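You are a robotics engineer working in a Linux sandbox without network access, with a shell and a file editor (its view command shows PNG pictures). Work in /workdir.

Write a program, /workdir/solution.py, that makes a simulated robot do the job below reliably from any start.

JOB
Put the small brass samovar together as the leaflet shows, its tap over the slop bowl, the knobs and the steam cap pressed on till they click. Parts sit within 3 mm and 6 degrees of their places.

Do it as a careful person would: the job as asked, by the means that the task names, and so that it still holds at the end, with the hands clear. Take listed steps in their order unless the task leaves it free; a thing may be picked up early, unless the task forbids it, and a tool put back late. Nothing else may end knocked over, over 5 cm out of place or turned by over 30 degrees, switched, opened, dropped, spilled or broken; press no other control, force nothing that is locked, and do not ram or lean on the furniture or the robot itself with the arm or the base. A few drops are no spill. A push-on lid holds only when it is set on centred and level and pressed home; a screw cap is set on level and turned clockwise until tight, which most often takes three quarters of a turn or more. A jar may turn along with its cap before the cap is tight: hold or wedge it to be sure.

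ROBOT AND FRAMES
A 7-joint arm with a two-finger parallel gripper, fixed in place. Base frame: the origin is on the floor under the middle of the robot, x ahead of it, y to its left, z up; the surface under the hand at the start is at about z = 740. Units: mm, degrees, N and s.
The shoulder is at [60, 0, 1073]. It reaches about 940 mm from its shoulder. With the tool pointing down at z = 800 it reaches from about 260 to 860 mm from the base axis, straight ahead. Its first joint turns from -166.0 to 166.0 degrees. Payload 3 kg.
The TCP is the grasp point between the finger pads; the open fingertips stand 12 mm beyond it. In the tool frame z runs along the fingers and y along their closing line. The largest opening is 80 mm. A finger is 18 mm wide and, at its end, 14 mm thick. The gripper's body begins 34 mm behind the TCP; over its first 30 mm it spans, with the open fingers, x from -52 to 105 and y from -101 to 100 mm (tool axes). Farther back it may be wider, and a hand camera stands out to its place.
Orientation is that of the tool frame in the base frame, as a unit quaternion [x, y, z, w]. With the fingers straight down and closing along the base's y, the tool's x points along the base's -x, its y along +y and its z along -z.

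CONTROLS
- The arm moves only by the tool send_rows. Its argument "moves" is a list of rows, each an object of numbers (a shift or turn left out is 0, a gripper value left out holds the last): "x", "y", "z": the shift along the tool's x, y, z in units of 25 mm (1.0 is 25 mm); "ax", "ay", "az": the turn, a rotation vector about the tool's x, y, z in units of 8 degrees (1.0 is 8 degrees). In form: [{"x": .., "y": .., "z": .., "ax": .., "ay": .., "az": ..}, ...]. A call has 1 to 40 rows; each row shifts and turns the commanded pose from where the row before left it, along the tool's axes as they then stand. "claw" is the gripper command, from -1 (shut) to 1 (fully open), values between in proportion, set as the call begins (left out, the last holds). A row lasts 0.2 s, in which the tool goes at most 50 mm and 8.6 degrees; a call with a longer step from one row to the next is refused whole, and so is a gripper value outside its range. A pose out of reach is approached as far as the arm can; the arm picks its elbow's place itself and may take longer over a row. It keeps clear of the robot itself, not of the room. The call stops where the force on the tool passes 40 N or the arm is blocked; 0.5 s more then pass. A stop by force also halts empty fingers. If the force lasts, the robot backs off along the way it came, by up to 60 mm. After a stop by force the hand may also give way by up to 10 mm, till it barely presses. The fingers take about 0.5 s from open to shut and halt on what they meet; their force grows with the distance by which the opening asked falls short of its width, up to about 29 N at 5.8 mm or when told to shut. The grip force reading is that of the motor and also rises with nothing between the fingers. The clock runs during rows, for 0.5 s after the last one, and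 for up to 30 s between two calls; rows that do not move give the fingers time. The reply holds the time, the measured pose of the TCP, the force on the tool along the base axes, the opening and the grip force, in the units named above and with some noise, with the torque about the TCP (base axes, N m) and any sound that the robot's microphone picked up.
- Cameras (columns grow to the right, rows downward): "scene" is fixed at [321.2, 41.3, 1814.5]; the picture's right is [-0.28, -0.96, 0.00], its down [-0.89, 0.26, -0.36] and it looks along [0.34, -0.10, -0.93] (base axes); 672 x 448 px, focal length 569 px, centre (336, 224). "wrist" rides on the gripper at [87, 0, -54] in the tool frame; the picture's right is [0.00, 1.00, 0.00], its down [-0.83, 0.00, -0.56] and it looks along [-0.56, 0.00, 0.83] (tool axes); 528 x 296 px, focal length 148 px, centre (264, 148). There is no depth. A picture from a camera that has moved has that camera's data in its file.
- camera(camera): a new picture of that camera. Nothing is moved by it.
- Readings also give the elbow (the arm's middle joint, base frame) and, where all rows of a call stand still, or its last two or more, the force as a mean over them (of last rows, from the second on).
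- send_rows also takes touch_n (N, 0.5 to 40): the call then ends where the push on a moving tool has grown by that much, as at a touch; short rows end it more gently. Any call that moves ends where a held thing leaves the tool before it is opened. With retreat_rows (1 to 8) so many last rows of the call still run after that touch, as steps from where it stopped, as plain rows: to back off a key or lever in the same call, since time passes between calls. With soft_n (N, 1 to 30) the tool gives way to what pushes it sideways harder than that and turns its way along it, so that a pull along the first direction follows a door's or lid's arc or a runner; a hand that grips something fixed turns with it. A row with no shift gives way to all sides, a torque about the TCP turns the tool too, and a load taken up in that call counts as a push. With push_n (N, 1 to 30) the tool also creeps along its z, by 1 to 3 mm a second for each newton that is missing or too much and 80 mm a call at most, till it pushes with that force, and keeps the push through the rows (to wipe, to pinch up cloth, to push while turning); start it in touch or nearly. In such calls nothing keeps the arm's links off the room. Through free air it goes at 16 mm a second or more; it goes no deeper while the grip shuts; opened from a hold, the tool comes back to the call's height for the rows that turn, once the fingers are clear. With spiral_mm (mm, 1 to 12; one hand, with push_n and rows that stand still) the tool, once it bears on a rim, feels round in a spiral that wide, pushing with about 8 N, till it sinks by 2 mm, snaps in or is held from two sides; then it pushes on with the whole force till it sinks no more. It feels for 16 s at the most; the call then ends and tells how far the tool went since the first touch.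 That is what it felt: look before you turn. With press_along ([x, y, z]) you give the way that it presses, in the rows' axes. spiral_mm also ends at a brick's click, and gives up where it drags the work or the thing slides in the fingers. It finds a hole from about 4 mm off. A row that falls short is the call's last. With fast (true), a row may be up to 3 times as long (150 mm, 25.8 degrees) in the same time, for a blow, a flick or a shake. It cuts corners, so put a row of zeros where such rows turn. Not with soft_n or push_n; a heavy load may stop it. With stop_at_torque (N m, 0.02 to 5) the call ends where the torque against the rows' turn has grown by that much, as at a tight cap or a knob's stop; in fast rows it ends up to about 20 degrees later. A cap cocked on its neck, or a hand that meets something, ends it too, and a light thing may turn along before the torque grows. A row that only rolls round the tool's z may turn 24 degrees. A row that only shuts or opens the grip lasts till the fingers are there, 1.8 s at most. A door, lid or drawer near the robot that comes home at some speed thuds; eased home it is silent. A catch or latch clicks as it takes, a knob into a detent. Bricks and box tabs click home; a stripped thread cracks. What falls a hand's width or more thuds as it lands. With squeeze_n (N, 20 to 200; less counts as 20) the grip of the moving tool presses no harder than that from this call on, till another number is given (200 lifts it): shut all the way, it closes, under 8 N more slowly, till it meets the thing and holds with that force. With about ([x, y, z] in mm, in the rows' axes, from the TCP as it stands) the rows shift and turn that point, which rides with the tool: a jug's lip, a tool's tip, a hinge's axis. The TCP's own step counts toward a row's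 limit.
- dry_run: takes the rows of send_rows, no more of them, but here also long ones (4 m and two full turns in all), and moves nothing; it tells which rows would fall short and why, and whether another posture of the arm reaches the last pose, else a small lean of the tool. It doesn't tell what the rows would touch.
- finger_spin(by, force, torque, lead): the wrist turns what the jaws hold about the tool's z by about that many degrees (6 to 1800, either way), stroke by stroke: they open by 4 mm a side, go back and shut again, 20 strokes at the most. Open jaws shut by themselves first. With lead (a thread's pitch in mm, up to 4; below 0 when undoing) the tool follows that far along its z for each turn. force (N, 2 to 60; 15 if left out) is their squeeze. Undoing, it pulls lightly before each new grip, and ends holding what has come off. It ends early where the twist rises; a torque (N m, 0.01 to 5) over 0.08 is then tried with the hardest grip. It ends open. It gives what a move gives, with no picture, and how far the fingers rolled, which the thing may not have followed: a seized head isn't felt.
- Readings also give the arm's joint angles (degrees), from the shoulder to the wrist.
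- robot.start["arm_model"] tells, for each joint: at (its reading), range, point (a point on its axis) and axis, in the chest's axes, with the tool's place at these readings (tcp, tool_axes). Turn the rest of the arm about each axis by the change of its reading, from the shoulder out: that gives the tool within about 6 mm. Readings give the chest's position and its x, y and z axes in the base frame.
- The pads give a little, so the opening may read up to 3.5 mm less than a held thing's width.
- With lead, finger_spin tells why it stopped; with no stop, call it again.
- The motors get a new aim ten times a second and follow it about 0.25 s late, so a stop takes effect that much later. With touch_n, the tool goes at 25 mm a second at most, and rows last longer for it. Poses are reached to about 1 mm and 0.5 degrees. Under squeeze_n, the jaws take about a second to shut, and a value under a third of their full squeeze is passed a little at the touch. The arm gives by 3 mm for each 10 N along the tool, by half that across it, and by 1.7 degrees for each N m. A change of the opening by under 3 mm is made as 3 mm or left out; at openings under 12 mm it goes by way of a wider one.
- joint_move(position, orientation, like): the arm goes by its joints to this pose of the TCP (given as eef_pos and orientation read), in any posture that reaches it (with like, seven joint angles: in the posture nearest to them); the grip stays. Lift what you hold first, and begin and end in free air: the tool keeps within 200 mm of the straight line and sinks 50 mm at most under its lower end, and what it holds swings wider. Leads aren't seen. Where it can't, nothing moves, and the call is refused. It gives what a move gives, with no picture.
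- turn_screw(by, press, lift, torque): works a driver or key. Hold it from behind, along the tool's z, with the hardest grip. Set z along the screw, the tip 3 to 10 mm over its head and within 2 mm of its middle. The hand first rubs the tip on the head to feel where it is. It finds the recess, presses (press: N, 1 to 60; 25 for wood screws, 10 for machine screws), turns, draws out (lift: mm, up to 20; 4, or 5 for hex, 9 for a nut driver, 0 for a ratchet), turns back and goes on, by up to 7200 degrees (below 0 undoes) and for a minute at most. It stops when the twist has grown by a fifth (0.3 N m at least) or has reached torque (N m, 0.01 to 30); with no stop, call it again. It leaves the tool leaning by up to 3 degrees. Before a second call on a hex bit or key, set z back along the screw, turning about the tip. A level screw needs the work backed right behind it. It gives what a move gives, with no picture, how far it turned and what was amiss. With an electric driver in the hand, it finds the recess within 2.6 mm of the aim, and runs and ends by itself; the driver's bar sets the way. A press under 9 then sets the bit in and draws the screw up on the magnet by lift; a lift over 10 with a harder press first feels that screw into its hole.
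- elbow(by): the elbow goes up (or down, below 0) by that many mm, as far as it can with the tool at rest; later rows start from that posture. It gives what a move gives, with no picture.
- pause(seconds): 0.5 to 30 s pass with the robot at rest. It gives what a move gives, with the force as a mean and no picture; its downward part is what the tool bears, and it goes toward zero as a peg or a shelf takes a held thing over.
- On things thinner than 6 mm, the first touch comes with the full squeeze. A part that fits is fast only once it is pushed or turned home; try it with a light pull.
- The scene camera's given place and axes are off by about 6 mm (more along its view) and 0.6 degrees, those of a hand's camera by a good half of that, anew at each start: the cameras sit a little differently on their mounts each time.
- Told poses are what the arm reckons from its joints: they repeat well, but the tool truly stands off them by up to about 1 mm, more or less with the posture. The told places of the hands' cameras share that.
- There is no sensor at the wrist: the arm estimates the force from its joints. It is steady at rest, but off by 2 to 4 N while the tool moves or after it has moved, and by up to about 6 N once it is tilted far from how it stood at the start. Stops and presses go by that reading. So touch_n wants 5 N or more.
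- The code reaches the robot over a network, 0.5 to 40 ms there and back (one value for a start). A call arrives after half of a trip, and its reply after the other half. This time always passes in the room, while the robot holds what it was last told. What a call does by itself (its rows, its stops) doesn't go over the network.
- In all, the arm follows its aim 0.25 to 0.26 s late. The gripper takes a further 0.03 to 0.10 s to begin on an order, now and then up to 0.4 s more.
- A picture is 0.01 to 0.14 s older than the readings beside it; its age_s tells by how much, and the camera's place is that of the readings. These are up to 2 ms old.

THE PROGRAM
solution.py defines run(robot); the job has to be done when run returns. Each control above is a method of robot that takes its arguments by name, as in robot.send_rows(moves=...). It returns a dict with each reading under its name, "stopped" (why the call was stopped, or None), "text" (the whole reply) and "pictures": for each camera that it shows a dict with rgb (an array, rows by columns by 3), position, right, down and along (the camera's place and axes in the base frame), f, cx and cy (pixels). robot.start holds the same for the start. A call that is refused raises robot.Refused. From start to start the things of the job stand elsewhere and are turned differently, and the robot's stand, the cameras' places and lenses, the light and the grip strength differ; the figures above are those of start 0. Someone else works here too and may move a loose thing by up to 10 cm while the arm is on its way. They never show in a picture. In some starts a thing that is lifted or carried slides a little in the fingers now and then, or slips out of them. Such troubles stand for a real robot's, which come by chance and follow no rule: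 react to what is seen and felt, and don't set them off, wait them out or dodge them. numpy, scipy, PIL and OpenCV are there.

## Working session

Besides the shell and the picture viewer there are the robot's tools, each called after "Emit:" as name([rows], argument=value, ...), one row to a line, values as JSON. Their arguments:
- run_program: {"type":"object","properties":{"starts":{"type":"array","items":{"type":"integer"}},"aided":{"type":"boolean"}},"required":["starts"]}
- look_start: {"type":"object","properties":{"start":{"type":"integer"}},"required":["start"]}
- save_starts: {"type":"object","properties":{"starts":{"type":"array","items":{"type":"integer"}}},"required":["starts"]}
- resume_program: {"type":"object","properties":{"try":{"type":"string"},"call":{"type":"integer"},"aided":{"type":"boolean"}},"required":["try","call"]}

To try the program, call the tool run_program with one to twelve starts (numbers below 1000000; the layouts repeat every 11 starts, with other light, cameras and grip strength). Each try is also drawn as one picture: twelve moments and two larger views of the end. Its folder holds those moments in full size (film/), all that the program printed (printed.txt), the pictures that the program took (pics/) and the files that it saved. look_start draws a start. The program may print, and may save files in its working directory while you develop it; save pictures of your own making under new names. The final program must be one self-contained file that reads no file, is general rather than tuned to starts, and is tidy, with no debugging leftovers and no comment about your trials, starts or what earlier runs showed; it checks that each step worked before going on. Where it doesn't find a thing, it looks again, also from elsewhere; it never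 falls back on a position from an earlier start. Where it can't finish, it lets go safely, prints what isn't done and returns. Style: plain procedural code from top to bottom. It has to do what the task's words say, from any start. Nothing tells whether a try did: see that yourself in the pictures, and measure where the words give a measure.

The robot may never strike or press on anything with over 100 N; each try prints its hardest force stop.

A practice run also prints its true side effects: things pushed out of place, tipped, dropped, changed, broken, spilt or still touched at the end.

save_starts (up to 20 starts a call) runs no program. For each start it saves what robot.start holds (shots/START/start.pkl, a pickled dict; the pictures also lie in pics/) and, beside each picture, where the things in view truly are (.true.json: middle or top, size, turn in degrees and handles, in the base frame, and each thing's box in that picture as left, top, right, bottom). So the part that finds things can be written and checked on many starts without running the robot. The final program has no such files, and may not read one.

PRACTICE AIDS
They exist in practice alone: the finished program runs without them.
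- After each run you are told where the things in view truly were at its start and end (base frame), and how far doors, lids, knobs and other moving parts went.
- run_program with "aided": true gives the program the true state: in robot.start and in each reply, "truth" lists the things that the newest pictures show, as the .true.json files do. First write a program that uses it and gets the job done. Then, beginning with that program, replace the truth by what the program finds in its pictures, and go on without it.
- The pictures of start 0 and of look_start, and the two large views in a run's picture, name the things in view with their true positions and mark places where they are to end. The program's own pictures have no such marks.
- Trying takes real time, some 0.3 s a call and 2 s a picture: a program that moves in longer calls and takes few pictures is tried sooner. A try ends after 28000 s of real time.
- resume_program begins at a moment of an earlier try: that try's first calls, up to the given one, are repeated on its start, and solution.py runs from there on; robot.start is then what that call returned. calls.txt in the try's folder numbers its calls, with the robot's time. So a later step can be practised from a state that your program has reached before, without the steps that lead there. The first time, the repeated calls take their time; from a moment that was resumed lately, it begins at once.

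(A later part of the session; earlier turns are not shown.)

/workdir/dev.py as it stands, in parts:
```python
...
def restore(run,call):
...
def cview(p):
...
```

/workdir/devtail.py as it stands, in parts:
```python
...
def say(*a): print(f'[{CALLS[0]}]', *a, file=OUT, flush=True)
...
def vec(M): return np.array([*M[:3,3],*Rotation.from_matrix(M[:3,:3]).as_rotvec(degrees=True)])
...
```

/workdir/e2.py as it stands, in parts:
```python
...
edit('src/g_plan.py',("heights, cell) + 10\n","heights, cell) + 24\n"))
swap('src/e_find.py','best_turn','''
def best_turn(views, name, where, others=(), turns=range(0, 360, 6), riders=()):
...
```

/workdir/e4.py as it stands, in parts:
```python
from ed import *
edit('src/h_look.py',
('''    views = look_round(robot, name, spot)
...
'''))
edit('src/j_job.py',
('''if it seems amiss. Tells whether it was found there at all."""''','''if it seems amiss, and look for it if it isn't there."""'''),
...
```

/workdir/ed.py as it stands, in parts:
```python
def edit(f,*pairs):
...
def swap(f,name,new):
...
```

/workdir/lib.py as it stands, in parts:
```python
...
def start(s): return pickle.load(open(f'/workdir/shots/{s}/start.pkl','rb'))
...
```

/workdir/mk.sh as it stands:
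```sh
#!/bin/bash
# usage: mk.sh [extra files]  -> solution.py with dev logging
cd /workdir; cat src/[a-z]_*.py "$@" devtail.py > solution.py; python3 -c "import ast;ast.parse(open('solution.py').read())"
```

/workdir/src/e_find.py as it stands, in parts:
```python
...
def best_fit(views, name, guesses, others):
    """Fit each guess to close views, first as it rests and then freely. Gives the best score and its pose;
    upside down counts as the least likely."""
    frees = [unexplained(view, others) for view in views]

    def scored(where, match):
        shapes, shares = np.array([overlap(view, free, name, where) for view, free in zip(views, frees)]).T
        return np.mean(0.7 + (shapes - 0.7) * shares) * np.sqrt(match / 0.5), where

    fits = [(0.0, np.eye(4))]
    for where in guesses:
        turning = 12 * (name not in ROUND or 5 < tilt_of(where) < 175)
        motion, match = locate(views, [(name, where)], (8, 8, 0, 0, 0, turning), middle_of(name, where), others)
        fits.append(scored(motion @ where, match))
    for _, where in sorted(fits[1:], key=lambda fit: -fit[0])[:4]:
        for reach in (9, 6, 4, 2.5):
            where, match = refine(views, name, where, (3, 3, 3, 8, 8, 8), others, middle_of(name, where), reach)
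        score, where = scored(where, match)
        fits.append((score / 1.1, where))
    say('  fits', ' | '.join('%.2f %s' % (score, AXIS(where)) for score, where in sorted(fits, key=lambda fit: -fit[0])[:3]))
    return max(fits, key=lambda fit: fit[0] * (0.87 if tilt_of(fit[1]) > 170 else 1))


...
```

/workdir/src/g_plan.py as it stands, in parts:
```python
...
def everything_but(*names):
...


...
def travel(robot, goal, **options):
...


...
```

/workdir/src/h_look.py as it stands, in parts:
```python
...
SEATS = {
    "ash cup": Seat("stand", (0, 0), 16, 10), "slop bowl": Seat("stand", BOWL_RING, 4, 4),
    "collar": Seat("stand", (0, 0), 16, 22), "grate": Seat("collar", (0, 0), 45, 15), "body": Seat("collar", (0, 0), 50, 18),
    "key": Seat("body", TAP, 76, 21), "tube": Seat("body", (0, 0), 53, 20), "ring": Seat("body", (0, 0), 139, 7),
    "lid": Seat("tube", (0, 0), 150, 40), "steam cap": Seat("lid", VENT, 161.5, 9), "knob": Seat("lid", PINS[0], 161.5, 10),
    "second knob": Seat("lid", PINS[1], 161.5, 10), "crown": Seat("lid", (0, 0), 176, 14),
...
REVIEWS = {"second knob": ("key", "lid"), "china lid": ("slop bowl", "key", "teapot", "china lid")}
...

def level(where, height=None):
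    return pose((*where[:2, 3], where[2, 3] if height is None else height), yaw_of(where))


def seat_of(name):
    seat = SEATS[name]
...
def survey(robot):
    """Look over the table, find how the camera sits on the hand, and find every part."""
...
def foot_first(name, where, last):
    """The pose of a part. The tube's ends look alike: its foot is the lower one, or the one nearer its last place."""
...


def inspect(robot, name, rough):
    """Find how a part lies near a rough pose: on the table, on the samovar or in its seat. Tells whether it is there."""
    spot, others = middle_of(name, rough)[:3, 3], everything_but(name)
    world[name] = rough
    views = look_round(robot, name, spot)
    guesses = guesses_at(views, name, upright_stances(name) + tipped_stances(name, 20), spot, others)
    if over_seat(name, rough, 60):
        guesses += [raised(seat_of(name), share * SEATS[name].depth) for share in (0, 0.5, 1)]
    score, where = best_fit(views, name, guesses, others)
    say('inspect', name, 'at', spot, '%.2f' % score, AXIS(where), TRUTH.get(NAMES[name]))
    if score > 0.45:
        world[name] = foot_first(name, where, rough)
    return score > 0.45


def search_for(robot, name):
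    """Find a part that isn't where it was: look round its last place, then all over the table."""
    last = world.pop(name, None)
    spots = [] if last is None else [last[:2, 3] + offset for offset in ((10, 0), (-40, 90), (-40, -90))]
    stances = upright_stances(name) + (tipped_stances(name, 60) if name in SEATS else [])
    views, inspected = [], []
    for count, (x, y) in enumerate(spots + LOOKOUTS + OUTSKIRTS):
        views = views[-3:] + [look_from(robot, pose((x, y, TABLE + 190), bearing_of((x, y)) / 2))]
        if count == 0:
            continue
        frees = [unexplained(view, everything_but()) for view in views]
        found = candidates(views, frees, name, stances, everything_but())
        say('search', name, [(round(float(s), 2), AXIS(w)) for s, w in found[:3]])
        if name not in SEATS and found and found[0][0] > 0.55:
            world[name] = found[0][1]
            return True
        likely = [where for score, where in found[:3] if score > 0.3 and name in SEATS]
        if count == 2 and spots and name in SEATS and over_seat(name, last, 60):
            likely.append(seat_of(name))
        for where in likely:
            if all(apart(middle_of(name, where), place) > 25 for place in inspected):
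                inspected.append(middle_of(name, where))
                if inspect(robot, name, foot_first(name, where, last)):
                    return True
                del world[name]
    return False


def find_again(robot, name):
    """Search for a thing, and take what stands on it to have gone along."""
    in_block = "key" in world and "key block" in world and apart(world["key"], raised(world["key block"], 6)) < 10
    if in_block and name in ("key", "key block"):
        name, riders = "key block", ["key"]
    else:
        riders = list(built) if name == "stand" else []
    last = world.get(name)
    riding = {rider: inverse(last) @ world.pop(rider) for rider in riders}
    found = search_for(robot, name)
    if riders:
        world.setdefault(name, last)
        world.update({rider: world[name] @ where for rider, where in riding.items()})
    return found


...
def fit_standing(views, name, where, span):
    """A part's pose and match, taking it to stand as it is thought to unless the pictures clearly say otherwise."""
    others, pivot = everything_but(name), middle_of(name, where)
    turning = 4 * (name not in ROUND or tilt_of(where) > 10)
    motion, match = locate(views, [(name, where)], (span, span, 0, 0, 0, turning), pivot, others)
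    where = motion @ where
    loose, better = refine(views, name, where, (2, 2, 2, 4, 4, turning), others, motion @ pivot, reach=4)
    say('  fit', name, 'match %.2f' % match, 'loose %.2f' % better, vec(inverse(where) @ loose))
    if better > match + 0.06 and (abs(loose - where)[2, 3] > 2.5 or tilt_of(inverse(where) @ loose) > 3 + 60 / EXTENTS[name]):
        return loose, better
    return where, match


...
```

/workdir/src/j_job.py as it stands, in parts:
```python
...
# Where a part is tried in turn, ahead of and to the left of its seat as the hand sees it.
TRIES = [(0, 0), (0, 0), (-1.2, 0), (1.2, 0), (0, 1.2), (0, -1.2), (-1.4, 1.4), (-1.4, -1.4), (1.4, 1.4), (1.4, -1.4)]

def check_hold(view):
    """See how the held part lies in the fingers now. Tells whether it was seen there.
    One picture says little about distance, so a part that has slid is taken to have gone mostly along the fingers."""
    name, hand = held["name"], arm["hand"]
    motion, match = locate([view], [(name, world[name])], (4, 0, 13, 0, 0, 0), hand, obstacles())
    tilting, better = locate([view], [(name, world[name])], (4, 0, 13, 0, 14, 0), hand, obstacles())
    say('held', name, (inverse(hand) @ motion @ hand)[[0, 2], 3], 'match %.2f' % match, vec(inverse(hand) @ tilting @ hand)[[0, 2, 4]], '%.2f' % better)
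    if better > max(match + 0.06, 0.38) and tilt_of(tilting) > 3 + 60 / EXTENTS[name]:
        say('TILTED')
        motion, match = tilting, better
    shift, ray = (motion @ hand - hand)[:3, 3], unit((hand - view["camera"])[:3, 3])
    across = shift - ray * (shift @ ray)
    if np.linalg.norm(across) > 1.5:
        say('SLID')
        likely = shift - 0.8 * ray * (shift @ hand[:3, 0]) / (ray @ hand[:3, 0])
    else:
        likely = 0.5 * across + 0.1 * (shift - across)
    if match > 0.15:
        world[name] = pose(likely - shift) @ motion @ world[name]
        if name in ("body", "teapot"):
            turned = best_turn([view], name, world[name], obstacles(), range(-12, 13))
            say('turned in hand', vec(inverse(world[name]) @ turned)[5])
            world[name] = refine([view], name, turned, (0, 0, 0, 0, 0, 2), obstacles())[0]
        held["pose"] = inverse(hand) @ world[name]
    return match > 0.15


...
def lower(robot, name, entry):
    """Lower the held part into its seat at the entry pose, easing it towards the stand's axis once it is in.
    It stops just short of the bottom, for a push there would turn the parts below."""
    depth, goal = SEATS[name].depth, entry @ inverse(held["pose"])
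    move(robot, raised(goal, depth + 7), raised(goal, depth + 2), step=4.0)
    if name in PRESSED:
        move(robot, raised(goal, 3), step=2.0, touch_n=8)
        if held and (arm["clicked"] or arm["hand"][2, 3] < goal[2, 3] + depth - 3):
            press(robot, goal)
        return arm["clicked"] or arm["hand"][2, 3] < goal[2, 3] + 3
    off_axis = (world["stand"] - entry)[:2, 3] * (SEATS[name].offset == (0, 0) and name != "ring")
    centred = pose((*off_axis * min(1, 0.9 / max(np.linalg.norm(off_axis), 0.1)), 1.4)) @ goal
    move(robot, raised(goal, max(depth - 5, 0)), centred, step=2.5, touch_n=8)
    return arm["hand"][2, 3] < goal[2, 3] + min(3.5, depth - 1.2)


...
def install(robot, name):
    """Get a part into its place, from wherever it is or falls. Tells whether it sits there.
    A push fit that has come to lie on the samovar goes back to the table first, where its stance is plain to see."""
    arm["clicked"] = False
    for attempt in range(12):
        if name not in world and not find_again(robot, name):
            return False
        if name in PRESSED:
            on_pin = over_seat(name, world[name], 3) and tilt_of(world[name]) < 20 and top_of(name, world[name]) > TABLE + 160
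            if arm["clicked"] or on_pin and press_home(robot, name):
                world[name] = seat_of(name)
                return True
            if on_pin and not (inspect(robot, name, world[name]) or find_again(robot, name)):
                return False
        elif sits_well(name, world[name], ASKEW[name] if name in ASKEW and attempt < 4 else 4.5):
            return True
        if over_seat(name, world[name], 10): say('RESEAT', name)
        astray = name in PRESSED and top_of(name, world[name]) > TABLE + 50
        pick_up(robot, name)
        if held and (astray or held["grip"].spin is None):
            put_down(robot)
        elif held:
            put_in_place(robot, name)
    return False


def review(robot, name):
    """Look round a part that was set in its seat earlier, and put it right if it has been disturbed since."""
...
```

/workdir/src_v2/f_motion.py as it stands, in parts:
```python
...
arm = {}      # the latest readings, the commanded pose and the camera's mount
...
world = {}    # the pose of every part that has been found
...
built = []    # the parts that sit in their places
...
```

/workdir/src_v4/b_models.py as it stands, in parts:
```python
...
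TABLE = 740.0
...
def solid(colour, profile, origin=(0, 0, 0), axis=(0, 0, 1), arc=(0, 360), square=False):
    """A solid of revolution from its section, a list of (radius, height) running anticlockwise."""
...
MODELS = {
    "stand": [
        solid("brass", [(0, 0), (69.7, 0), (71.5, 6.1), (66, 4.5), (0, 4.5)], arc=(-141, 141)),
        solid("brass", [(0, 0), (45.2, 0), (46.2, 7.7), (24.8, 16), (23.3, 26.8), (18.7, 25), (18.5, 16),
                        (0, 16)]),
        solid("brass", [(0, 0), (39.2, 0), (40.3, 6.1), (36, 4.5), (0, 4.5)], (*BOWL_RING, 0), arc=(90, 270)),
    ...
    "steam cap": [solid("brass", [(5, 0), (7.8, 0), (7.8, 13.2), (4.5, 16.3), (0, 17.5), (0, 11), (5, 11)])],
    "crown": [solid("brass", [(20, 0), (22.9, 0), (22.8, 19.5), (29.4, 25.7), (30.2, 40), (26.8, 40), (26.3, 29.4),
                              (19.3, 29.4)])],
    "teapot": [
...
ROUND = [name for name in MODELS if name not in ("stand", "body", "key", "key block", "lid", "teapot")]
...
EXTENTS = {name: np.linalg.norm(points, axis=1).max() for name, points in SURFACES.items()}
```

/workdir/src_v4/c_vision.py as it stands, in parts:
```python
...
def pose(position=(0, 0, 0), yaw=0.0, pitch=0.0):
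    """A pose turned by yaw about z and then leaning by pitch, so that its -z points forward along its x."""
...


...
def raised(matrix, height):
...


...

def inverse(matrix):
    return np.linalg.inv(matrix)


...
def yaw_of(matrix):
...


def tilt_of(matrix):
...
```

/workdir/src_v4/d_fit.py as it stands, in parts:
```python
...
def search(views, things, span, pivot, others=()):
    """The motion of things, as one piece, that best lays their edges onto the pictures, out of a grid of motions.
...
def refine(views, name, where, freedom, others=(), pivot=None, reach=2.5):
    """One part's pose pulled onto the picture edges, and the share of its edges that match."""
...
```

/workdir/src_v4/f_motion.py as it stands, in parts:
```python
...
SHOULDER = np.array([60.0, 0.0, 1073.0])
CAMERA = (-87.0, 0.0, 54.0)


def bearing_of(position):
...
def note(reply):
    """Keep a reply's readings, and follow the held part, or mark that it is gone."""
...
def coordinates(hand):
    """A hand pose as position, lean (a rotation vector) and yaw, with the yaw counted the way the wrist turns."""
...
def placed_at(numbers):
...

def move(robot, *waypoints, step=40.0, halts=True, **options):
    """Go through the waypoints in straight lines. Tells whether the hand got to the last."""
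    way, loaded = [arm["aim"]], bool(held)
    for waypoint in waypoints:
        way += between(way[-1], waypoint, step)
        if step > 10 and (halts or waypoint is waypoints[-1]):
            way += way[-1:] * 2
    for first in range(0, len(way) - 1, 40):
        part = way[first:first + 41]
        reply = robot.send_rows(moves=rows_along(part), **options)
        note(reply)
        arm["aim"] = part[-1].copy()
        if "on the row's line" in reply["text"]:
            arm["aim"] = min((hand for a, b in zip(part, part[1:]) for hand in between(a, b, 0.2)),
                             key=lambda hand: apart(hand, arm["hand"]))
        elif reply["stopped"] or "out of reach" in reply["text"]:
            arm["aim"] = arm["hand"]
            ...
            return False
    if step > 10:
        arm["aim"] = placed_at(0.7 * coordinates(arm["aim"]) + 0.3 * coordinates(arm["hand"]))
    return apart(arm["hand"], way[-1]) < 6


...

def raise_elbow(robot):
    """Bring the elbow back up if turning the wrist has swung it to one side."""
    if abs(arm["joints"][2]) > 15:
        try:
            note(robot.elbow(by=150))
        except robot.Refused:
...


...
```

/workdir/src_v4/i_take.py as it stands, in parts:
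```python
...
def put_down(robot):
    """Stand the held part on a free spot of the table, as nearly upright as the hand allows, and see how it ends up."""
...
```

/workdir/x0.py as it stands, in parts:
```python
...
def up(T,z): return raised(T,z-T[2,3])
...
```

```bash
cd /workdir; grep -E "^ +\[[0-9]+\] " runs/031_start21/trace.txt | grep " q " | head -70 | sed -E 's/^ +(\[[0-9]+\]) ([^ ]*) .* t ([0-9.]+) (\[[^]]*\]) F .* q (\[[^]]*\]).*/\1 \2 \4 \5/' | sed -E 's#[a-z_/]*/([a-z_]+) #\1 #'; python3 - <<'E'
import pickle
s=pickle.load(open(sorted(__import__('glob').glob('/workdir/shots/*/start.pkl'))[0],'rb'))
import pprint; pprint.pprint(s['arm_model'],width=180)
E
```

```text
[1] survey [559.5, -280.0, 969.9] [81, -37, -103, 117, -43, 61, -1]
[3] survey [559.5, 0.2, 970.4] [91, -28, -89, 133, -35, 53, 25]
[5] survey [559.3, 279.8, 970.0] [144, -29, -110, 118, -33, 56, 52]
[7] survey [761.2, 279.9, 969.5] [164, -78, -92, 63, -78, 94, 47]
[9] survey [780.2, -0.3, 971.3] [134, -77, -90, 76, -78, 93, 30]
[11] survey [770.6, -280.5, 970.6] [123, -79, -92, 59, -80, 94, 2]
[13] travel [632.0, 195.4, 832.3] [133, -83, -98, 109, -86, 80, 46]
[14] raise_elbow [632.7, 195.4, 832.6] [148, -48, -125, 111, -53, 50, 37]
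[16] pick_up [631.4, 194.7, 786.6] [150, -53, -129, 110, -58, 47, 39]
[18] pick_up [631.3, 195.0, 781.5] [151, -53, -130, 110, -58, 47, 39]
[19] pick_up [631.8, 195.1, 763.1] [149, -58, -128, 108, -63, 48, 41]
[20] set_fingers [631.4, 195.1, 763.2] [149, -58, -128, 108, -63, 48, 41]
[22] pick_up [631.1, 194.7, 770.8] [149, -57, -128, 109, -63, 49, 41]
[23] set_in [762.9, 15.7, 804.0] [141, -66, -125, 85, -59, 61, 0]
[24] raise_elbow [762.8, 16.6, 803.5] [162, -50, -157, 88, -25, 47, -14]
[26] lower [762.4, 14.3, 791.2] [158, -53, -151, 87, -32, 48, -12]
[27] lower [762.3, 14.8, 787.0] [154, -56, -146, 86, -38, 50, -8]
[28] set_in [761.9, 15.1, 803.5] [150, -57, -140, 87, -43, 53, -6]
[30] lower [761.9, 14.8, 791.2] [146, -61, -134, 86, -50, 55, -3]
[31] lower [761.7, 14.7, 786.8] [146, -62, -134, 85, -50, 55, -3]
[32] set_in [761.7, 15.1, 802.9] [145, -60, -133, 86, -50, 56, -3]
[34] lower [760.6, 15.0, 790.9] [146, -61, -134, 86, -51, 55, -3]
[35] lower [761.8, 14.8, 780.9] [146, -63, -134, 85, -51, 55, -3]
[36] set_fingers [761.7, 14.9, 780.7] [146, -63, -134, 85, -51, 55, -3]
[37] let_go [761.4, 14.8, 801.3] [145, -61, -133, 86, -50, 56, -4]
[38] put_in_place [761.4, 15.2, 822.9] [144, -59, -131, 87, -50, 58, -4]
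[40] travel [568.9, 61.5, 835.5] [128, -34, -124, 132, -48, 38, 24]
[41] raise_elbow [569.1, 61.6, 835.7] [145, -24, -141, 134, -30, 30, 13]
[43] pick_up [568.6, 60.8, 790.8] [142, -34, -140, 131, -45, 30, 23]
[45] travel [568.4, 61.0, 836.4] [134, -29, -130, 133, -41, 35, 20]
[46] raise_elbow [568.6, 60.6, 836.1] [149, -23, -145, 134, -26, 30, 10]
[48] travel [578.6, 60.6, 929.9] [134, -12, -128, 132, -14, 41, 14]
[49] raise_elbow [578.6, 60.6, 929.9] [134, -12, -128, 132, -14, 41, 14]
[51] travel [528.3, 150.8, 929.4] [138, -6, -121, 138, -8, 39, 15]
[52] raise_elbow [528.3, 150.8, 929.4] [138, -6, -121, 138, -8, 39, 15]
[54] travel [595.5, 108.3, 798.4] [152, -35, -143, 125, -39, 33, 114]
[55] raise_elbow [595.4, 108.6, 798.6] [157, -33, -148, 125, -34, 31, 111]
[57] travel [609.9, 122.2, 798.8] [142, -45, -130, 120, -54, 42, 64]
[58] raise_elbow [609.5, 122.6, 799.0] [162, -33, -152, 122, -30, 31, 50]
[60] travel [576.9, 142.6, 799.0] [133, -52, -119, 124, -67, 49, -76]
[61] raise_elbow [576.5, 142.8, 798.7] [157, -33, -144, 127, -38, 31, -92]
[63] travel [591.2, 127.6, 835.6] [144, -34, -132, 125, -41, 39, 26]
[64] raise_elbow [591.4, 127.4, 835.7] [156, -28, -144, 126, -29, 34, 19]
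[66] pick_up [591.0, 127.2, 790.6] [152, -37, -142, 124, -43, 33, 27]
[68] pick_up [590.8, 128.4, 785.1] [152, -38, -141, 124, -45, 33, 29]
[69] pick_up [591.0, 127.5, 762.2] [146, -46, -136, 121, -57, 37, 36]
[70] set_fingers [591.0, 127.3, 762.1] [146, -46, -136, 121, -57, 37, 36]
[72] pick_up [590.8, 127.6, 770.0] [143, -47, -132, 121, -59, 40, 37]
[73] set_in [655.1, 13.4, 784.2] [136, -49, -134, 112, -53, 43, 35]
[74] raise_elbow [655.6, 14.3, 784.1] [155, -39, -154, 114, -30, 34, 22]
[76] lower [655.7, 14.3, 771.9] [150, -42, -150, 113, -37, 34, 26]
[77] lower [656.0, 13.9, 767.8] [146, -45, -145, 112, -43, 37, 30]
[78] set_fingers [656.0, 13.9, 767.9] [146, -45, -145, 112, -43, 37, 30]
[79] let_go [656.0, 13.4, 794.5] [138, -46, -136, 113, -48, 42, 32]
[80] put_in_place [656.0, 14.2, 815.5] [136, -44, -134, 114, -46, 44, 31]
[82] travel [539.6, 305.4, 852.9] [154, -43, -120, 120, -52, 48, 36]
[83] raise_elbow [539.9, 305.7, 852.9] [163, -35, -130, 121, -41, 42, 30]
[85] pick_up [539.4, 304.1, 807.5] [160, -46, -127, 119, -55, 44, 38]
[87] pick_up [539.0, 304.6, 801.8] [159, -48, -127, 118, -57, 45, 39]
[88] pick_up [539.4, 304.2, 778.0] [155, -57, -122, 116, -68, 51, 44]
[89] set_fingers [539.4, 304.2, 778.0] [155, -57, -122, 116, -68, 51, 44]
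[91] pick_up [539.2, 304.0, 785.8] [154, -57, -121, 117, -67, 51, 43]
[92] set_in [761.0, 14.7, 830.6] [139, -65, -122, 86, -59, 64, 0]
[93] raise_elbow [761.5, 14.7, 830.8] [158, -49, -151, 88, -28, 50, -13]
[95] lower [761.5, 14.6, 818.3] [154, -52, -146, 88, -35, 52, -10]
[96] lower [761.1, 14.3, 796.0] [146, -61, -134, 86, -50, 56, -3]
[97] set_fingers [761.0, 14.3, 796.1] [146, -61, -134, 86, -50, 56, -3]
[98] let_go [761.1, 14.4, 825.2] [144, -58, -132, 87, -49, 58, -4]
[99] put_in_place [761.0, 14.0, 845.0] [143, -57, -130, 87, -48, 60, -4]
[101] travel [635.2, 400.6, 846.2] [164, -93, -90, 85, -93, 90, 39]
{'at': [-23.4, -31.24, -14.55, 147.91, -8.41, 62.77, -32.06],
 'axis': [[0.0, 0.0, 1.0],
          [0.3971, 0.9178, 0.0],
          [-0.4759, 0.2059, 0.855],
          [0.5815, 0.8031, 0.1303],
          [0.7538, -0.4715, -0.4577],
          [0.5304, 0.8477, 0.0002],
          [-0.0001, 0.0003, -1.0]],
 'point': [[60.0, 0.0, 0.0], [60.0, 0.0, 0.0], [-90.4, 65.1, 270.2], [-36.0, 18.9, 311.6], [278.7, -192.2, 208.4], [278.7, -192.2, 208.4], [353.3, -238.8, 101.4]],
 'range': [[-164.0, 164.0], [-99.0, 99.0], [-164.0, 164.0], [6.0, 174.0], [-164.0, 164.0], [-33.0, 179.0], [-209.0, 119.0]],
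 'slides': [False, False, False, False, False, False, False],
 'tcp': [353.3, -238.8, 1.4],
 'tool_axes': [[-1.0, -0.0004, 0.0001], [-0.0004, 1.0, 0.0003], [-0.0001, 0.0003, -1.0]]}
```

```bash
cd /workdir; for r in runs/030_* runs/031_*; do python3 - $r <<'E'
import re,sys,numpy as np
q=[eval(m) for m in re.findall(r' q (\[[^\]]*\])',open(sys.argv[1]+'/trace.txt').read())]
q=np.array(q); print(sys.argv[1],len(q),q.min(0),q.max(0),'n|q3|>60',(abs(q[:,2])>60).sum(), 'n>40',(abs(q[:,2])>40).sum())
E
done
```

```text
runs/030_start11 301 [ -26  -28  -22   48  -31   12 -144] [ 41  75  37 147  20  79  84] n|q3|>60 0 n>40 0
runs/030_start12 303 [ -28  -28  -41   49  -41    4 -143] [ 45  76  36 148  24 110  88] n|q3|>60 0 n>40 1
runs/030_start13 282 [ -33  -28  -28   45  -18   10 -143] [ 28  74  24 147  22  82  85] n|q3|>60 0 n>40 0
runs/030_start15 268 [ -29  -29  -30   46  -12   13 -146] [ 32  75  24 147  20  73  86] n|q3|>60 0 n>40 0
runs/030_start16 265 [ -28  -28  -40   47  -18   11 -142] [ 42  79  32 152  25  71  87] n|q3|>60 0 n>40 0
runs/030_start4 269 [ -28  -28  -22   44  -16   12 -144] [ 34  76  17 147  18  72  84] n|q3|>60 0 n>40 0
runs/031_start0 358 [ -72  -28  -36   48  -61  -20 -148] [ 44  76  52 164  19  84 105] n|q3|>60 0 n>40 2
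runs/031_start14 283 [ -32  -30  -25   46  -33   18 -156] [ 26  77  30 147  27  77  86] n|q3|>60 0 n>40 0
runs/031_start17 271 [ -26  -29  -35   53  -13   14 -143] [ 39  74  22 146  14  79  85] n|q3|>60 0 n>40 0
runs/031_start18 281 [ -26  -28  -29   55  -39   12 -144] [ 34  73  35 149  24  77  85] n|q3|>60 0 n>40 0
runs/031_start19 391 [ -38  -28  -40   53  -34  -18 -145] [ 67  72  38 165  28 107 114] n|q3|>60 0 n>40 0
runs/031_start20 390 [ -56  -29  -51   49  -74  -16 -141] [ 63  73  43 162  23  83 111] n|q3|>60 0 n>40 11
runs/031_start21 262 [  81  -99 -157   59  -99   30 -114] [164  -6 -87 138  -8  94 119] n|q3|>60 262 n>40 262
runs/031_start22 287 [ -41  -28  -31   47  -31   12 -145] [ 33  76  40 146  20  78  84] n|q3|>60 0 n>40 0
```

```bash
cd /workdir; python3 - <<'E'
import pickle,glob
for f in sorted(glob.glob('/workdir/shots/*/start.pkl'),key=lambda f:int(f.split('/')[-2])):
    s=pickle.load(open(f,'rb')); print(f.split('/')[-2],s['eef_pos'],s['orientation'],s['joint angles'],s['chest position'])
E
head -5 runs/031_start21/calls.txt | cut -c1-300
```

```text
0 [353.3, -238.7, 1074.3] [0.0, 1.0, 0.0, 0.0] [-23.4, -31.2, -14.6, 147.9, -8.4, 62.8, -32.1] [0.1, 0.0, 1073.1]
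1 [468.4, 56.5, 1020.6] [0.0, 1.0, 0.0, 0.0] [7.4, -19.8, 0.5, 147.7, 0.2, 52.1, 7.7] [-0.0, 0.0, 1073.0]
2 [403.9, -79.7, 1044.2] [0.0, 1.0, 0.0, 0.0] [-12.2, -33.4, -0.8, 155.0, -0.5, 58.4, -12.6] [0.2, -0.1, 1072.9]
3 [453.9, -53.5, 986.1] [0.0, 1.0, 0.0, 0.001] [-6.6, -19.1, -1.1, 152.8, -0.5, 46.3, -7.3] [0.1, 0.1, 1073.2]
4 [496.6, -134.2, 1081.4] [-0.001, 1.0, 0.0, 0.0] [-1.4, -16.6, -14.7, 134.6, -4.7, 61.6, -13.4] [0.0, -0.1, 1072.8]
5 [498.6, -107.4, 995.4] [-0.001, 1.0, -0.002, 0.001] [16.4, -12.2, -30.0, 142.7, -8.3, 48.1, -7.6] [-0.2, 0.0, 1072.8]
6 [474.4, 152.2, 1018.6] [0.0, 1.0, 0.0, 0.0] [19.9, -14.3, 0.3, 142.8, 0.1, 51.6, 20.1] [0.2, 0.2, 1073.2]
7 [449.9, -11.3, 1064.2] [0.001, 1.0, 0.001, 0.0] [0.0, -27.4, -1.6, 147.3, -0.8, 60.0, -0.9] [-0.1, 0.1, 1072.9]
8 [422.7, 366.7, 998.9] [-0.002, 1.0, 0.0, 0.0] [44.5, -0.4, 0.8, 130.4, 0.0, 50.0, 45.1] [-0.1, -0.1, 1072.9]
9 [388.6, 290.5, 1059.2] [-0.001, 1.0, 0.0, 0.0] [41.4, -18.0, 0.0, 139.9, 0.0, 58.1, 41.4] [-0.1, 0.0, 1072.8]
10 [446.5, 128.5, 1057.9] [0.0, 1.0, 0.0, 0.0] [16.1, -23.6, 2.2, 145.1, 1.0, 58.5, 17.5] [0.1, -0.2, 1072.9]
1 3.4 s send_rows
2 3.4 s camera
3 6.0 s send_rows
4 6.0 s camera
5 8.4 s send_rows
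```

Emit:
save_starts(starts=[21,23,24,25,26,27,28,29,30,31,32,33,34,35,36,37,38,39,40,41])

```text
shots/21: start.pkl, pics/000_scene.true.json, pics/000_wrist.true.json
shots/23: start.pkl, pics/000_scene.true.json, pics/000_wrist.true.json
shots/24: start.pkl, pics/000_scene.true.json, pics/000_wrist.true.json
shots/25: start.pkl, pics/000_scene.true.json, pics/000_wrist.true.json
shots/26: start.pkl, pics/000_scene.true.json, pics/000_wrist.true.json
shots/27: start.pkl, pics/000_scene.true.json, pics/000_wrist.true.json
shots/28: start.pkl, pics/000_scene.true.json, pics/000_wrist.true.json
shots/29: start.pkl, pics/000_scene.true.json, pics/000_wrist.true.json
shots/30: start.pkl, pics/000_scene.true.json, pics/000_wrist.true.json
shots/31: start.pkl, pics/000_scene.true.json, pics/000_wrist.true.json
shots/32: start.pkl, pics/000_scene.true.json, pics/000_wrist.true.json
shots/33: start.pkl, pics/000_scene.true.json, pics/000_wrist.true.json
shots/34: start.pkl, pics/000_scene.true.json, pics/000_wrist.true.json
shots/35: start.pkl, pics/000_scene.true.json, pics/000_wrist.true.json
shots/36: start.pkl, pics/000_scene.true.json, pics/000_wrist.true.json
shots/37: start.pkl, pics/000_scene.true.json, pics/000_wrist.true.json
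shots/38: start.pkl, pics/000_scene.true.json, pics/000_wrist.true.json
shots/39: start.pkl, pics/000_scene.true.json, pics/000_wrist.true.json
shots/40: start.pkl, pics/000_scene.true.json, pics/000_wrist.true.json
shots/41: start.pkl, pics/000_scene.true.json, pics/000_wrist.true.json
```

```bash
cd /workdir; python3 - <<'E'
import pickle,glob
for f in sorted(glob.glob('/workdir/shots/*/start.pkl'),key=lambda f:int(f.split('/')[-2]))[11:]:
    s=pickle.load(open(f,'rb')); print(f.split('/')[-2],s['eef_pos'],s['orientation'],s['joint angles'],s['chest position'])
E
```

```text
21 [356.6, 128.1, 1082.0] [0.0, 1.0, 0.0, 0.0] [58.3, -48.8, -30.3, 153.9, -23.5, 72.2, 44.8] [-0.0, 0.0, 1073.1]
23 [483.3, -111.8, 1000.1] [0.0, 1.0, 0.0, 0.0] [5.5, -14.2, -20.3, 144.7, -6.5, 48.8, -9.9] [-0.0, 0.0, 1073.0]
24 [481.2, -61.6, 1012.9] [0.0, 1.0, 0.0, 0.0] [-4.8, -16.7, -3.5, 146.0, -1.3, 50.7, -7.3] [-0.1, -0.1, 1072.9]
25 [419.5, 244.2, 1005.5] [0.0, 1.0, 0.0, 0.0] [33.6, -14.5, 0.5, 145.0, 0.2, 49.4, 34.1] [-0.1, -0.0, 1072.9]
26 [442.9, -221.3, 1071.2] [-0.001, 1.0, 0.001, -0.001] [3.1, -21.1, -31.1, 137.7, -12.2, 61.2, -20.4] [0.0, -0.0, 1073.0]
27 [439.9, -169.6, 1062.9] [0.001, 1.0, 0.001, 0.001] [-6.2, -23.3, -16.9, 143.2, -7.6, 59.4, -17.8] [-0.1, -0.0, 1072.8]
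28 [445.3, -130.2, 1024.5] [-0.001, 1.0, -0.001, -0.002] [-2.5, -21.9, -15.9, 148.1, -7.5, 53.5, -12.9] [0.0, 0.1, 1073.1]
29 [438.3, -208.0, 1084.0] [0.0, 1.0, 0.0, 0.0] [-1.5, -22.9, -25.3, 138.4, -10.7, 62.9, -20.1] [0.0, -0.0, 1073.0]
30 [505.1, 235.4, 1009.4] [-0.001, 1.0, 0.0, 0.0] [27.6, -3.2, 0.2, 132.1, 0.0, 51.1, 27.8] [0.1, 0.0, 1073.0]
31 [416.2, 308.1, 1016.5] [0.0, 1.0, 0.0, 0.0] [40.7, -9.1, 0.1, 137.6, 0.0, 51.5, 40.9] [0.0, 0.0, 1073.0]
32 [503.8, 201.4, 1005.2] [-0.001, 1.0, 0.002, 0.001] [24.1, -5.5, 0.2, 135.5, 0.2, 49.9, 24.2] [0.1, -0.0, 1073.0]
33 [470.3, 120.4, 1034.2] [0.0, 1.0, 0.001, 0.001] [15.8, -18.2, 0.5, 144.0, 0.3, 54.1, 16.2] [-0.0, 0.0, 1073.0]
34 [424.8, -234.2, 1050.3] [0.0, 1.0, 0.0, 0.0] [13.1, -25.2, -43.3, 140.8, -19.8, 59.6, -17.0] [-0.2, 0.1, 1073.0]
35 [464.3, 270.4, 1066.0] [0.0, 1.0, 0.0, 0.0] [33.8, -10.0, 0.0, 130.8, 0.0, 59.2, 33.7] [-0.2, 0.1, 1073.1]
36 [463.5, 256.9, 984.4] [-0.001, 1.0, 0.0, 0.0] [32.4, -5.0, 0.1, 138.3, 0.0, 46.7, 32.3] [0.0, -0.0, 1072.9]
37 [517.3, -10.1, 1071.0] [-0.001, 1.0, 0.0, 0.001] [-0.2, -15.4, -1.0, 135.6, -0.4, 59.7, -1.1] [-0.1, 0.0, 1073.0]
38 [409.5, 14.1, 1002.9] [-0.001, 1.0, 0.0, 0.0] [1.9, -30.4, 0.4, 159.4, 0.2, 51.0, 2.0] [-0.0, -0.0, 1073.1]
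39 [433.4, -218.1, 1031.1] [0.0, 1.0, 0.0, 0.0] [14.7, -23.4, -43.4, 142.8, -19.2, 56.3, -15.3] [-0.1, 0.1, 1072.9]
40 [415.2, -113.3, 1084.0] [0.0, 1.0, 0.0, 0.0] [-16.5, -31.8, -1.1, 147.8, -0.6, 64.0, -17.2] [0.1, 0.0, 1072.9]
41 [435.7, 212.4, 1072.1] [0.0, 1.0, 0.0, -0.001] [29.2, -20.0, 0.2, 139.7, 0.1, 60.3, 29.4] [-0.2, 0.0, 1073.0]
```

```bash
cd /workdir; python3 t38.py; cat ed.py
```

```text
479 0.2761310584927147 (np.float64(0.6682743257705999), np.float64(1.0))
477 0.299635044174938 (np.float64(0.6551911773181949), np.float64(1.0))
392 0.241904939491819 (np.float64(0.7363687740258384), np.float64(1.0))
394 0.21605902616836314 (np.float64(0.7518426131406386), np.float64(1.0))
def edit(f,*pairs):
    s=open(f).read()
    for a,b in pairs:
        assert s.count(a)==1,(s.count(a),a)
        s=s.replace(a,b)
    open(f,'w').write(s)
def swap(f,name,new):
    import re
    s=open(f).read(); m=re.search(r'^def '+name+r'\(.*?(?=^\S|\Z)',s.replace('\ndef '+name+'(','\ndef '+name+'('),re.S|re.M)
    a=s.index('def '+name+'('); m=re.search(r'\n\n\n|\Z',s[a:]); s=s[:a]+new.strip('\n')+s[a+m.start():]
    open(f,'w').write(s if s.endswith('\n') else s+'\n')
```

View /workdir/pics/a.png

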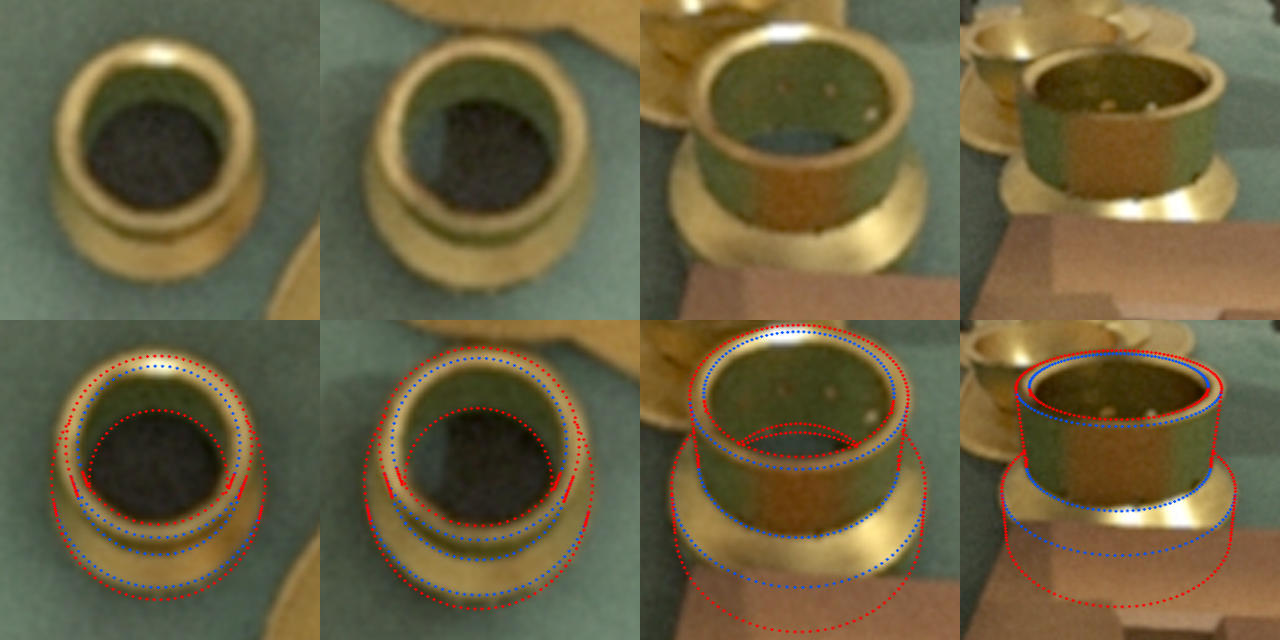

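```bash
cd /workdir; cat > t39.py <<'E'
from dev import *
from scipy.optimize import minimize
L,k=restore('031_start19',481)
print([(p['call'],p['tag'][-40:]) for p in L if 385<p['call']<400 or 470<p['call']<486])
def views(calls): return [cview(p) for p in L if p['call'] in calls]
sets=[(views(range(476,484)),(692,108)),(views(range(391,398)),(586.3,-14.5))]
def sec(x):
    a,b,c,d,e,f,g,h=x
    return [(a,c),(b,c),(d,e),(f,g),(30.2,40),(26.8,40),(26.3,29.4),(h,29.4)]
def score(x,pr=False):
    MODELS['crown']=[solid('brass',sec(x))]; t=[]
    for vs,xy in sets:
        T,m=refine(vs,'crown',pose((*xy,780),0,180),(1,1,0,0,0,0)); t.append(m)
        if pr: print(T[:3,3],m,len(vs))
    return np.mean(t)
x=np.array([20,22.9,0,22.8,19.5,29.4,25.7,19.3]); best=score(x,True)
for step in (0.8,0.4,0.4):
    for i in range(8):
        for s in (step,-step):
            while True:
                y=x.copy(); y[i]+=s
                if y[2]<0: break
                v=score(y)
                if v>best+1e-3: x,best=y,v
                else: break
    print(x,best)
score(x,True)
E
python3 t39.py
```

```text
[(387, '/search_for/inspect/look_round/look_from'), (390, '/search_for/inspect/look_round/look_from'), (392, 'install/pick_up'), (394, 'install/pick_up'), (398, 'install/pick_up'), (472, 'in_place/find_again/search_for/look_from'), (474, 'in_place/find_again/search_for/look_from'), (476, '/search_for/inspect/look_round/look_from'), (478, '/search_for/inspect/look_round/look_from'), (481, '/search_for/inspect/look_round/look_from'), (483, 'in_place/find_again/search_for/look_from'), (485, 'in_place/find_again/search_for/look_from')]
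[692.55 108.14 780.  ] 0.2266339291920286 4
[586.7  -14.55 780.  ] 0.22565493475332662 2
[20.8 24.5  0.  22.8 19.5 30.2 26.5 17.7] 0.33296520599214796
[20.8 24.1  0.  22.8 19.5 30.2 26.5 18.1] 0.35323753922259316
[20.4 24.1  0.  22.8 19.5 30.2 26.9 18.1] 0.3565574929291
[691.07 108.74 780.  ] 0.3415954480895525 4
[587.09 -14.49 780.  ] 0.37151953776864743 2
```

```bash
cd /workdir; cat > t40.py <<'E'
from dev import *
L,k=restore('031_start19',481)
def views(calls): return [cview(p) for p in L if p['call'] in calls]
sets=[(views(range(476,482)),pose((691.1,108.7,780),0,180),()),(views(range(386,398)),pose((587,-14.5,780),0,180),())]
for run in ('030_start11','030_start12','031_start14','031_start22'):
    tr=open(f'runs/{run}/trace.txt').read(); c=int(re.search(r'\[(\d+)\] gripped crown',tr).group(1))
    L,k=restore(run,c); vs=[cview(p) for p in L[k-2:k]]; sets.append((vs,L[k]['world']['crown'],everything_but('crown')))
def sec(x):
    a,b,c,d,e,f,g,h,i,j,k,l=x
    return [(a,0),(b,0),(d,c),(d,e),(f,g),(i,40),(j,40),(k,l),(h,l)]
def score(x,pr=False):
    MODELS['crown']=[solid('brass',sec(x))]; t=[]
    for vs,T0,o in sets:
        T,m=refine(vs,'crown',T0,(1,1,0,0,0,0),o); t.append(m)
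        if pr: print(T[:3,3],'%.2f'%m,len(vs))
    return (np.mean(t[:2])+np.mean(t[2:]))/2
score([20,22.9,3,22.8,19.5,29.4,25.7,19.3,30.2,26.8,26.3,29.4],True)
x=np.array([19.0,24.1,4,22.8,19.5,29.4,25.7,19.0,30.2,26.8,26.3,29.4]); best=score(x,True)
for step in (0.6,0.3):
    for i in range(12):
        for s in (step,-step):
            while True:
                y=x.copy(); y[i]+=s
                v=score(y)
                if v>best+2e-3: x,best=y,v
                else: break
    print(x,best)
score(x,True)
E
python3 t40.py
```

```text
[690.78 109.4  780.  ] 0.21 3
[586.71 -14.59 780.  ] 0.22 4
[ 736.98 -151.5   740.  ] 0.43 2
[610.63 -95.85 740.  ] 0.50 2
[ 705.9 -132.4  740. ] 0.36 2
[ 738.3  -149.69  740.  ] 0.40 2
[690.83 108.47 780.  ] 0.32 3
[586.85 -14.4  780.  ] 0.29 4
[ 737.02 -151.41  740.  ] 0.41 2
[610.71 -95.87 740.  ] 0.46 2
[ 706.19 -132.26  740.  ] 0.35 2
[ 738.38 -149.45  740.  ] 0.36 2
[19.  24.1  4.  22.8 19.5 30.  26.3 19.  30.2 26.8 26.3 29.4] 0.36254881632577657
[19.  23.8  4.  22.8 19.5 30.  26.3 19.  30.2 27.1 26.3 29.4] 0.36842341231505943
[690.73 108.41 780.  ] 0.32 3
[586.68 -14.46 780.  ] 0.32 4
[ 737.09 -151.3   740.  ] 0.43 2
[610.72 -95.81 740.  ] 0.48 2
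[ 706.19 -132.2   740.  ] 0.36 2
[ 738.36 -149.34  740.  ] 0.39 2
```

```bash
cd /workdir; cp -r src src_v5; python3 - <<'E'
from ed import *
edit('src/b_models.py',('''[(20, 0), (22.9, 0), (22.8, 19.5), (29.4, 25.7), (30.2, 40), (26.8, 40), (26.3, 29.4),
                              (19.3, 29.4)]''','''[(19, 0), (23.8, 0), (22.8, 4), (22.8, 19.5), (29.8, 26.1), (30.2, 40), (27, 40),
                              (26.3, 29.4), (19.2, 29.4)]'''))
edit('src/f_motion.py',
('''        arm["aim"] = placed_at(0.7 * coordinates(arm["aim"]) + 0.3 * coordinates(arm["hand"]))
''','''        correct_aim(0.3)
'''),
('''def move(robot,''','''def correct_aim(share):
    """Correct the reckoning of the commanded pose by a share of what the hand stands off it."""
    arm["aim"] = placed_at((1 - share) * coordinates(arm["aim"]) + share * coordinates(arm["hand"]))


def move(robot,'''),
('''CAMERA = (-87.0, 0.0, 54.0)
''','''CAMERA = (-87.0, 0.0, 54.0)
HOME = (450.0, 0.0, 1110.0)
'''),
('''def raise_elbow(robot):
    """Bring the elbow back up if turning the wrist has swung it to one side."""
    if abs(arm["joints"][2]) > 15:
''','''def usual_posture(robot):
    """From free air, go by the joints to the home pose, with the arm facing ahead and the elbow up."""
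    note(robot.joint_move(position=list(HOME), orientation=[0.0, 1.0, 0.0, 0.0], like=[0, -25, 0, 140, 0, 65, 0]))
    arm["aim"] = arm["hand"]


def raise_elbow(robot):
    """Bring the elbow back up if turning the wrist has swung it to one side."""
    if 15 < abs(arm["joints"][2]) < 90:
'''))
edit('src/e_find.py',
('''        score, where = scored(where, match)
        fits.append((score / 1.1, where))
''','''        if tilt_of(where) < 4 and abs(where[2, 3] - TABLE) < 3.5:
            where, match = refine(views, name, level(where, TABLE), (1, 1, 0, 0, 0, name not in ROUND), others)
        score, where = scored(where, match)
        fits.append((score / 1.1, where))
'''))
edit('src/h_look.py',
('''def level(where, height=None):
    return pose((*where[:2, 3], where[2, 3] if height is None else height), yaw_of(where))


''',''),
('def inspect(robot, name, rough):','def inspect(robot, name, rough, least=0.45):'),
('''    if score > 0.45:
        world[name] = foot_first(name, where, rough)
    return score > 0.45
''','''    if score > least:
        world[name] = foot_first(name, where, rough)
    return score > least
'''),
('''def search_for(robot, name):
    """Find a part that isn't where it was: look round its last place, then all over the table."""
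    last = world.pop(name, None)
''','''def search_for(robot, name, last, least):
    """Find a part that isn't where it was: look round its last place, then all over the table."""
'''),
('''found[0][0] > 0.55:''','''found[0][0] > least + 0.1:'''),
('''if score > 0.3 and name in SEATS]''','''if score > least - 0.15 and name in SEATS]'''),
('''if inspect(robot, name, foot_first(name, where, last)):''','''if inspect(robot, name, foot_first(name, where, last), least):'''),
('''    """Search for a thing, and take what stands on it to have gone along."""''','''    """Search for a thing, a second time less strictly, and take what stands on it to have gone along."""'''),
('''    last = world.get(name)
''','''    last = world.pop(name, None)
'''),
('''    found = search_for(robot, name)
''','''    found = any(search_for(robot, name, last, least) for least in (0.45, 0.33))
'''),
('''    if better > match + 0.06 and (abs(loose - where)[2, 3] > 2.5 or tilt_of(inverse(where) @ loose) > 3 + 60 / EXTENTS[name]):
''','''    lifted = abs(loose - where)[2, 3] > (2.5 if where[2, 3] > TABLE + 1 else 4)
    if better > match + 0.06 and (lifted or tilt_of(inverse(where) @ loose) > 3 + 60 / EXTENTS[name]):
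'''))
edit('src/c_vision.py',
('''def inverse(matrix):''','''def level(matrix, height=None):
    return pose((*matrix[:2, 3], matrix[2, 3] if height is None else height), yaw_of(matrix))


def inverse(matrix):'''))
edit('src/j_job.py',
('''TRIES = [(0, 0), (0, 0), (-1.2, 0), (1.2, 0), (0, 1.2), (0, -1.2), (-1.4, 1.4), (-1.4, -1.4), (1.4, 1.4), (1.4, -1.4)]''',
'''TRIES = [(0, 0), (0, 0), (-1.3, 0), (1.3, 0), (-2.5, 0), (2.5, 0), (0, 1.3), (0, -1.3),
         (-1.4, 1.4), (-1.4, -1.4), (1.4, 1.4), (1.4, -1.4)]'''),
('''    if better > max(match + 0.06, 0.38) and''','''    if better > max(match + 0.06, 0.38 if EXTENTS[name] < 30 else 0.25) and'''),
('''    move(robot, raised(goal, depth + 7), raised(goal, depth + 2), step=4.0)
''','''    move(robot, raised(goal, depth + 7), step=4.0)
    correct_aim(0.7)
    move(robot, raised(goal, depth + 2), step=4.0)
'''),
('''    for attempt in range(12):
        if name not in world''','''    for attempt in range(12):
        if abs(arm["joints"][2]) > 60 and travel(robot, pose(HOME)):
            usual_posture(robot)
        if name not in world'''))
swap('src/j_job.py','run','''
def assemble(robot):
    usual_posture(robot)
    survey(robot)
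    say('survey', vec(arm["mount"]), [name for name in MODELS if name not in world])
    if "stand" not in world and not find_again(robot, "stand"):
        return
    for name in SEATS:
        if not install(robot, name):
            return
        built.append(name)
        for earlier in REVIEWS.get(name, ()):
            review(robot, earlier)


def run(robot):
    arm["mount"] = np.eye(4)
    note(robot.start)
    try:
        assemble(robot)
    except robot.Refused as refusal:
        print("A call was refused:", refusal)
    if held:
        put_down(robot)
    if "backdrop" in room:
        travel(robot, pose(HOME), claw=1.0)
    if len(built) < len(SEATS):
        print("Not done:", ", ".join(name for name in SEATS if name not in built))
''')
E
grep -n "search_for" src/*.py; grep -h "held " runs/03[01]*/trace.txt | awk '{print}' | python3 -c "
import sys,re
for l in sys.stdin:
    m=re.search(r'held (.*?) \[(.*?)\] match ([\d.]+) \[(.*?)\] ([\d.]+)',l)
    if not m: continue
    n=m[1]; a=float(m[3]); b=float(m[5]); t=float(m[4].split()[2])
    if b>a+.06 and b>.25 and abs(t)>4 and n not in('knob','second knob','steam cap','china lid'): print(l.strip())
"; ./mk.sh
```

```text
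src/h_look.py:132:def search_for(robot, name, last, least):
src/h_look.py:168:    found = any(search_for(robot, name, last, least) for least in (0.45, 0.33))
[158] held key [ 1.3 -1.2] match 0.21 [ 0.3  0.1 -5.8] 0.31
[428] held teapot [3.1 0.1] match 0.21 [ 0.8 -0.8 -5.6] 0.35
[432] held teapot [ 3.3 -2.8] match 0.18 [ 0.2 -2.3 -7.8] 0.27
[436] held teapot [ 4.  -1.1] match 0.19 [  0.1  -2.5 -12.1] 0.29
[440] held teapot [ 3.5 -1.3] match 0.18 [ -0.5  -2.7 -12.5] 0.30
[444] held teapot [ 2.8 -1.8] match 0.17 [ -1.4  -2.9 -12.5] 0.29
```

```bash
cd /workdir; sed -i 's/0.38 if EXTENTS\[name\] < 30 else 0.25/0.38 if EXTENTS[name] < 60 else 0.25/' src/j_job.py; ./mk.sh
```

```text
(no output)
```

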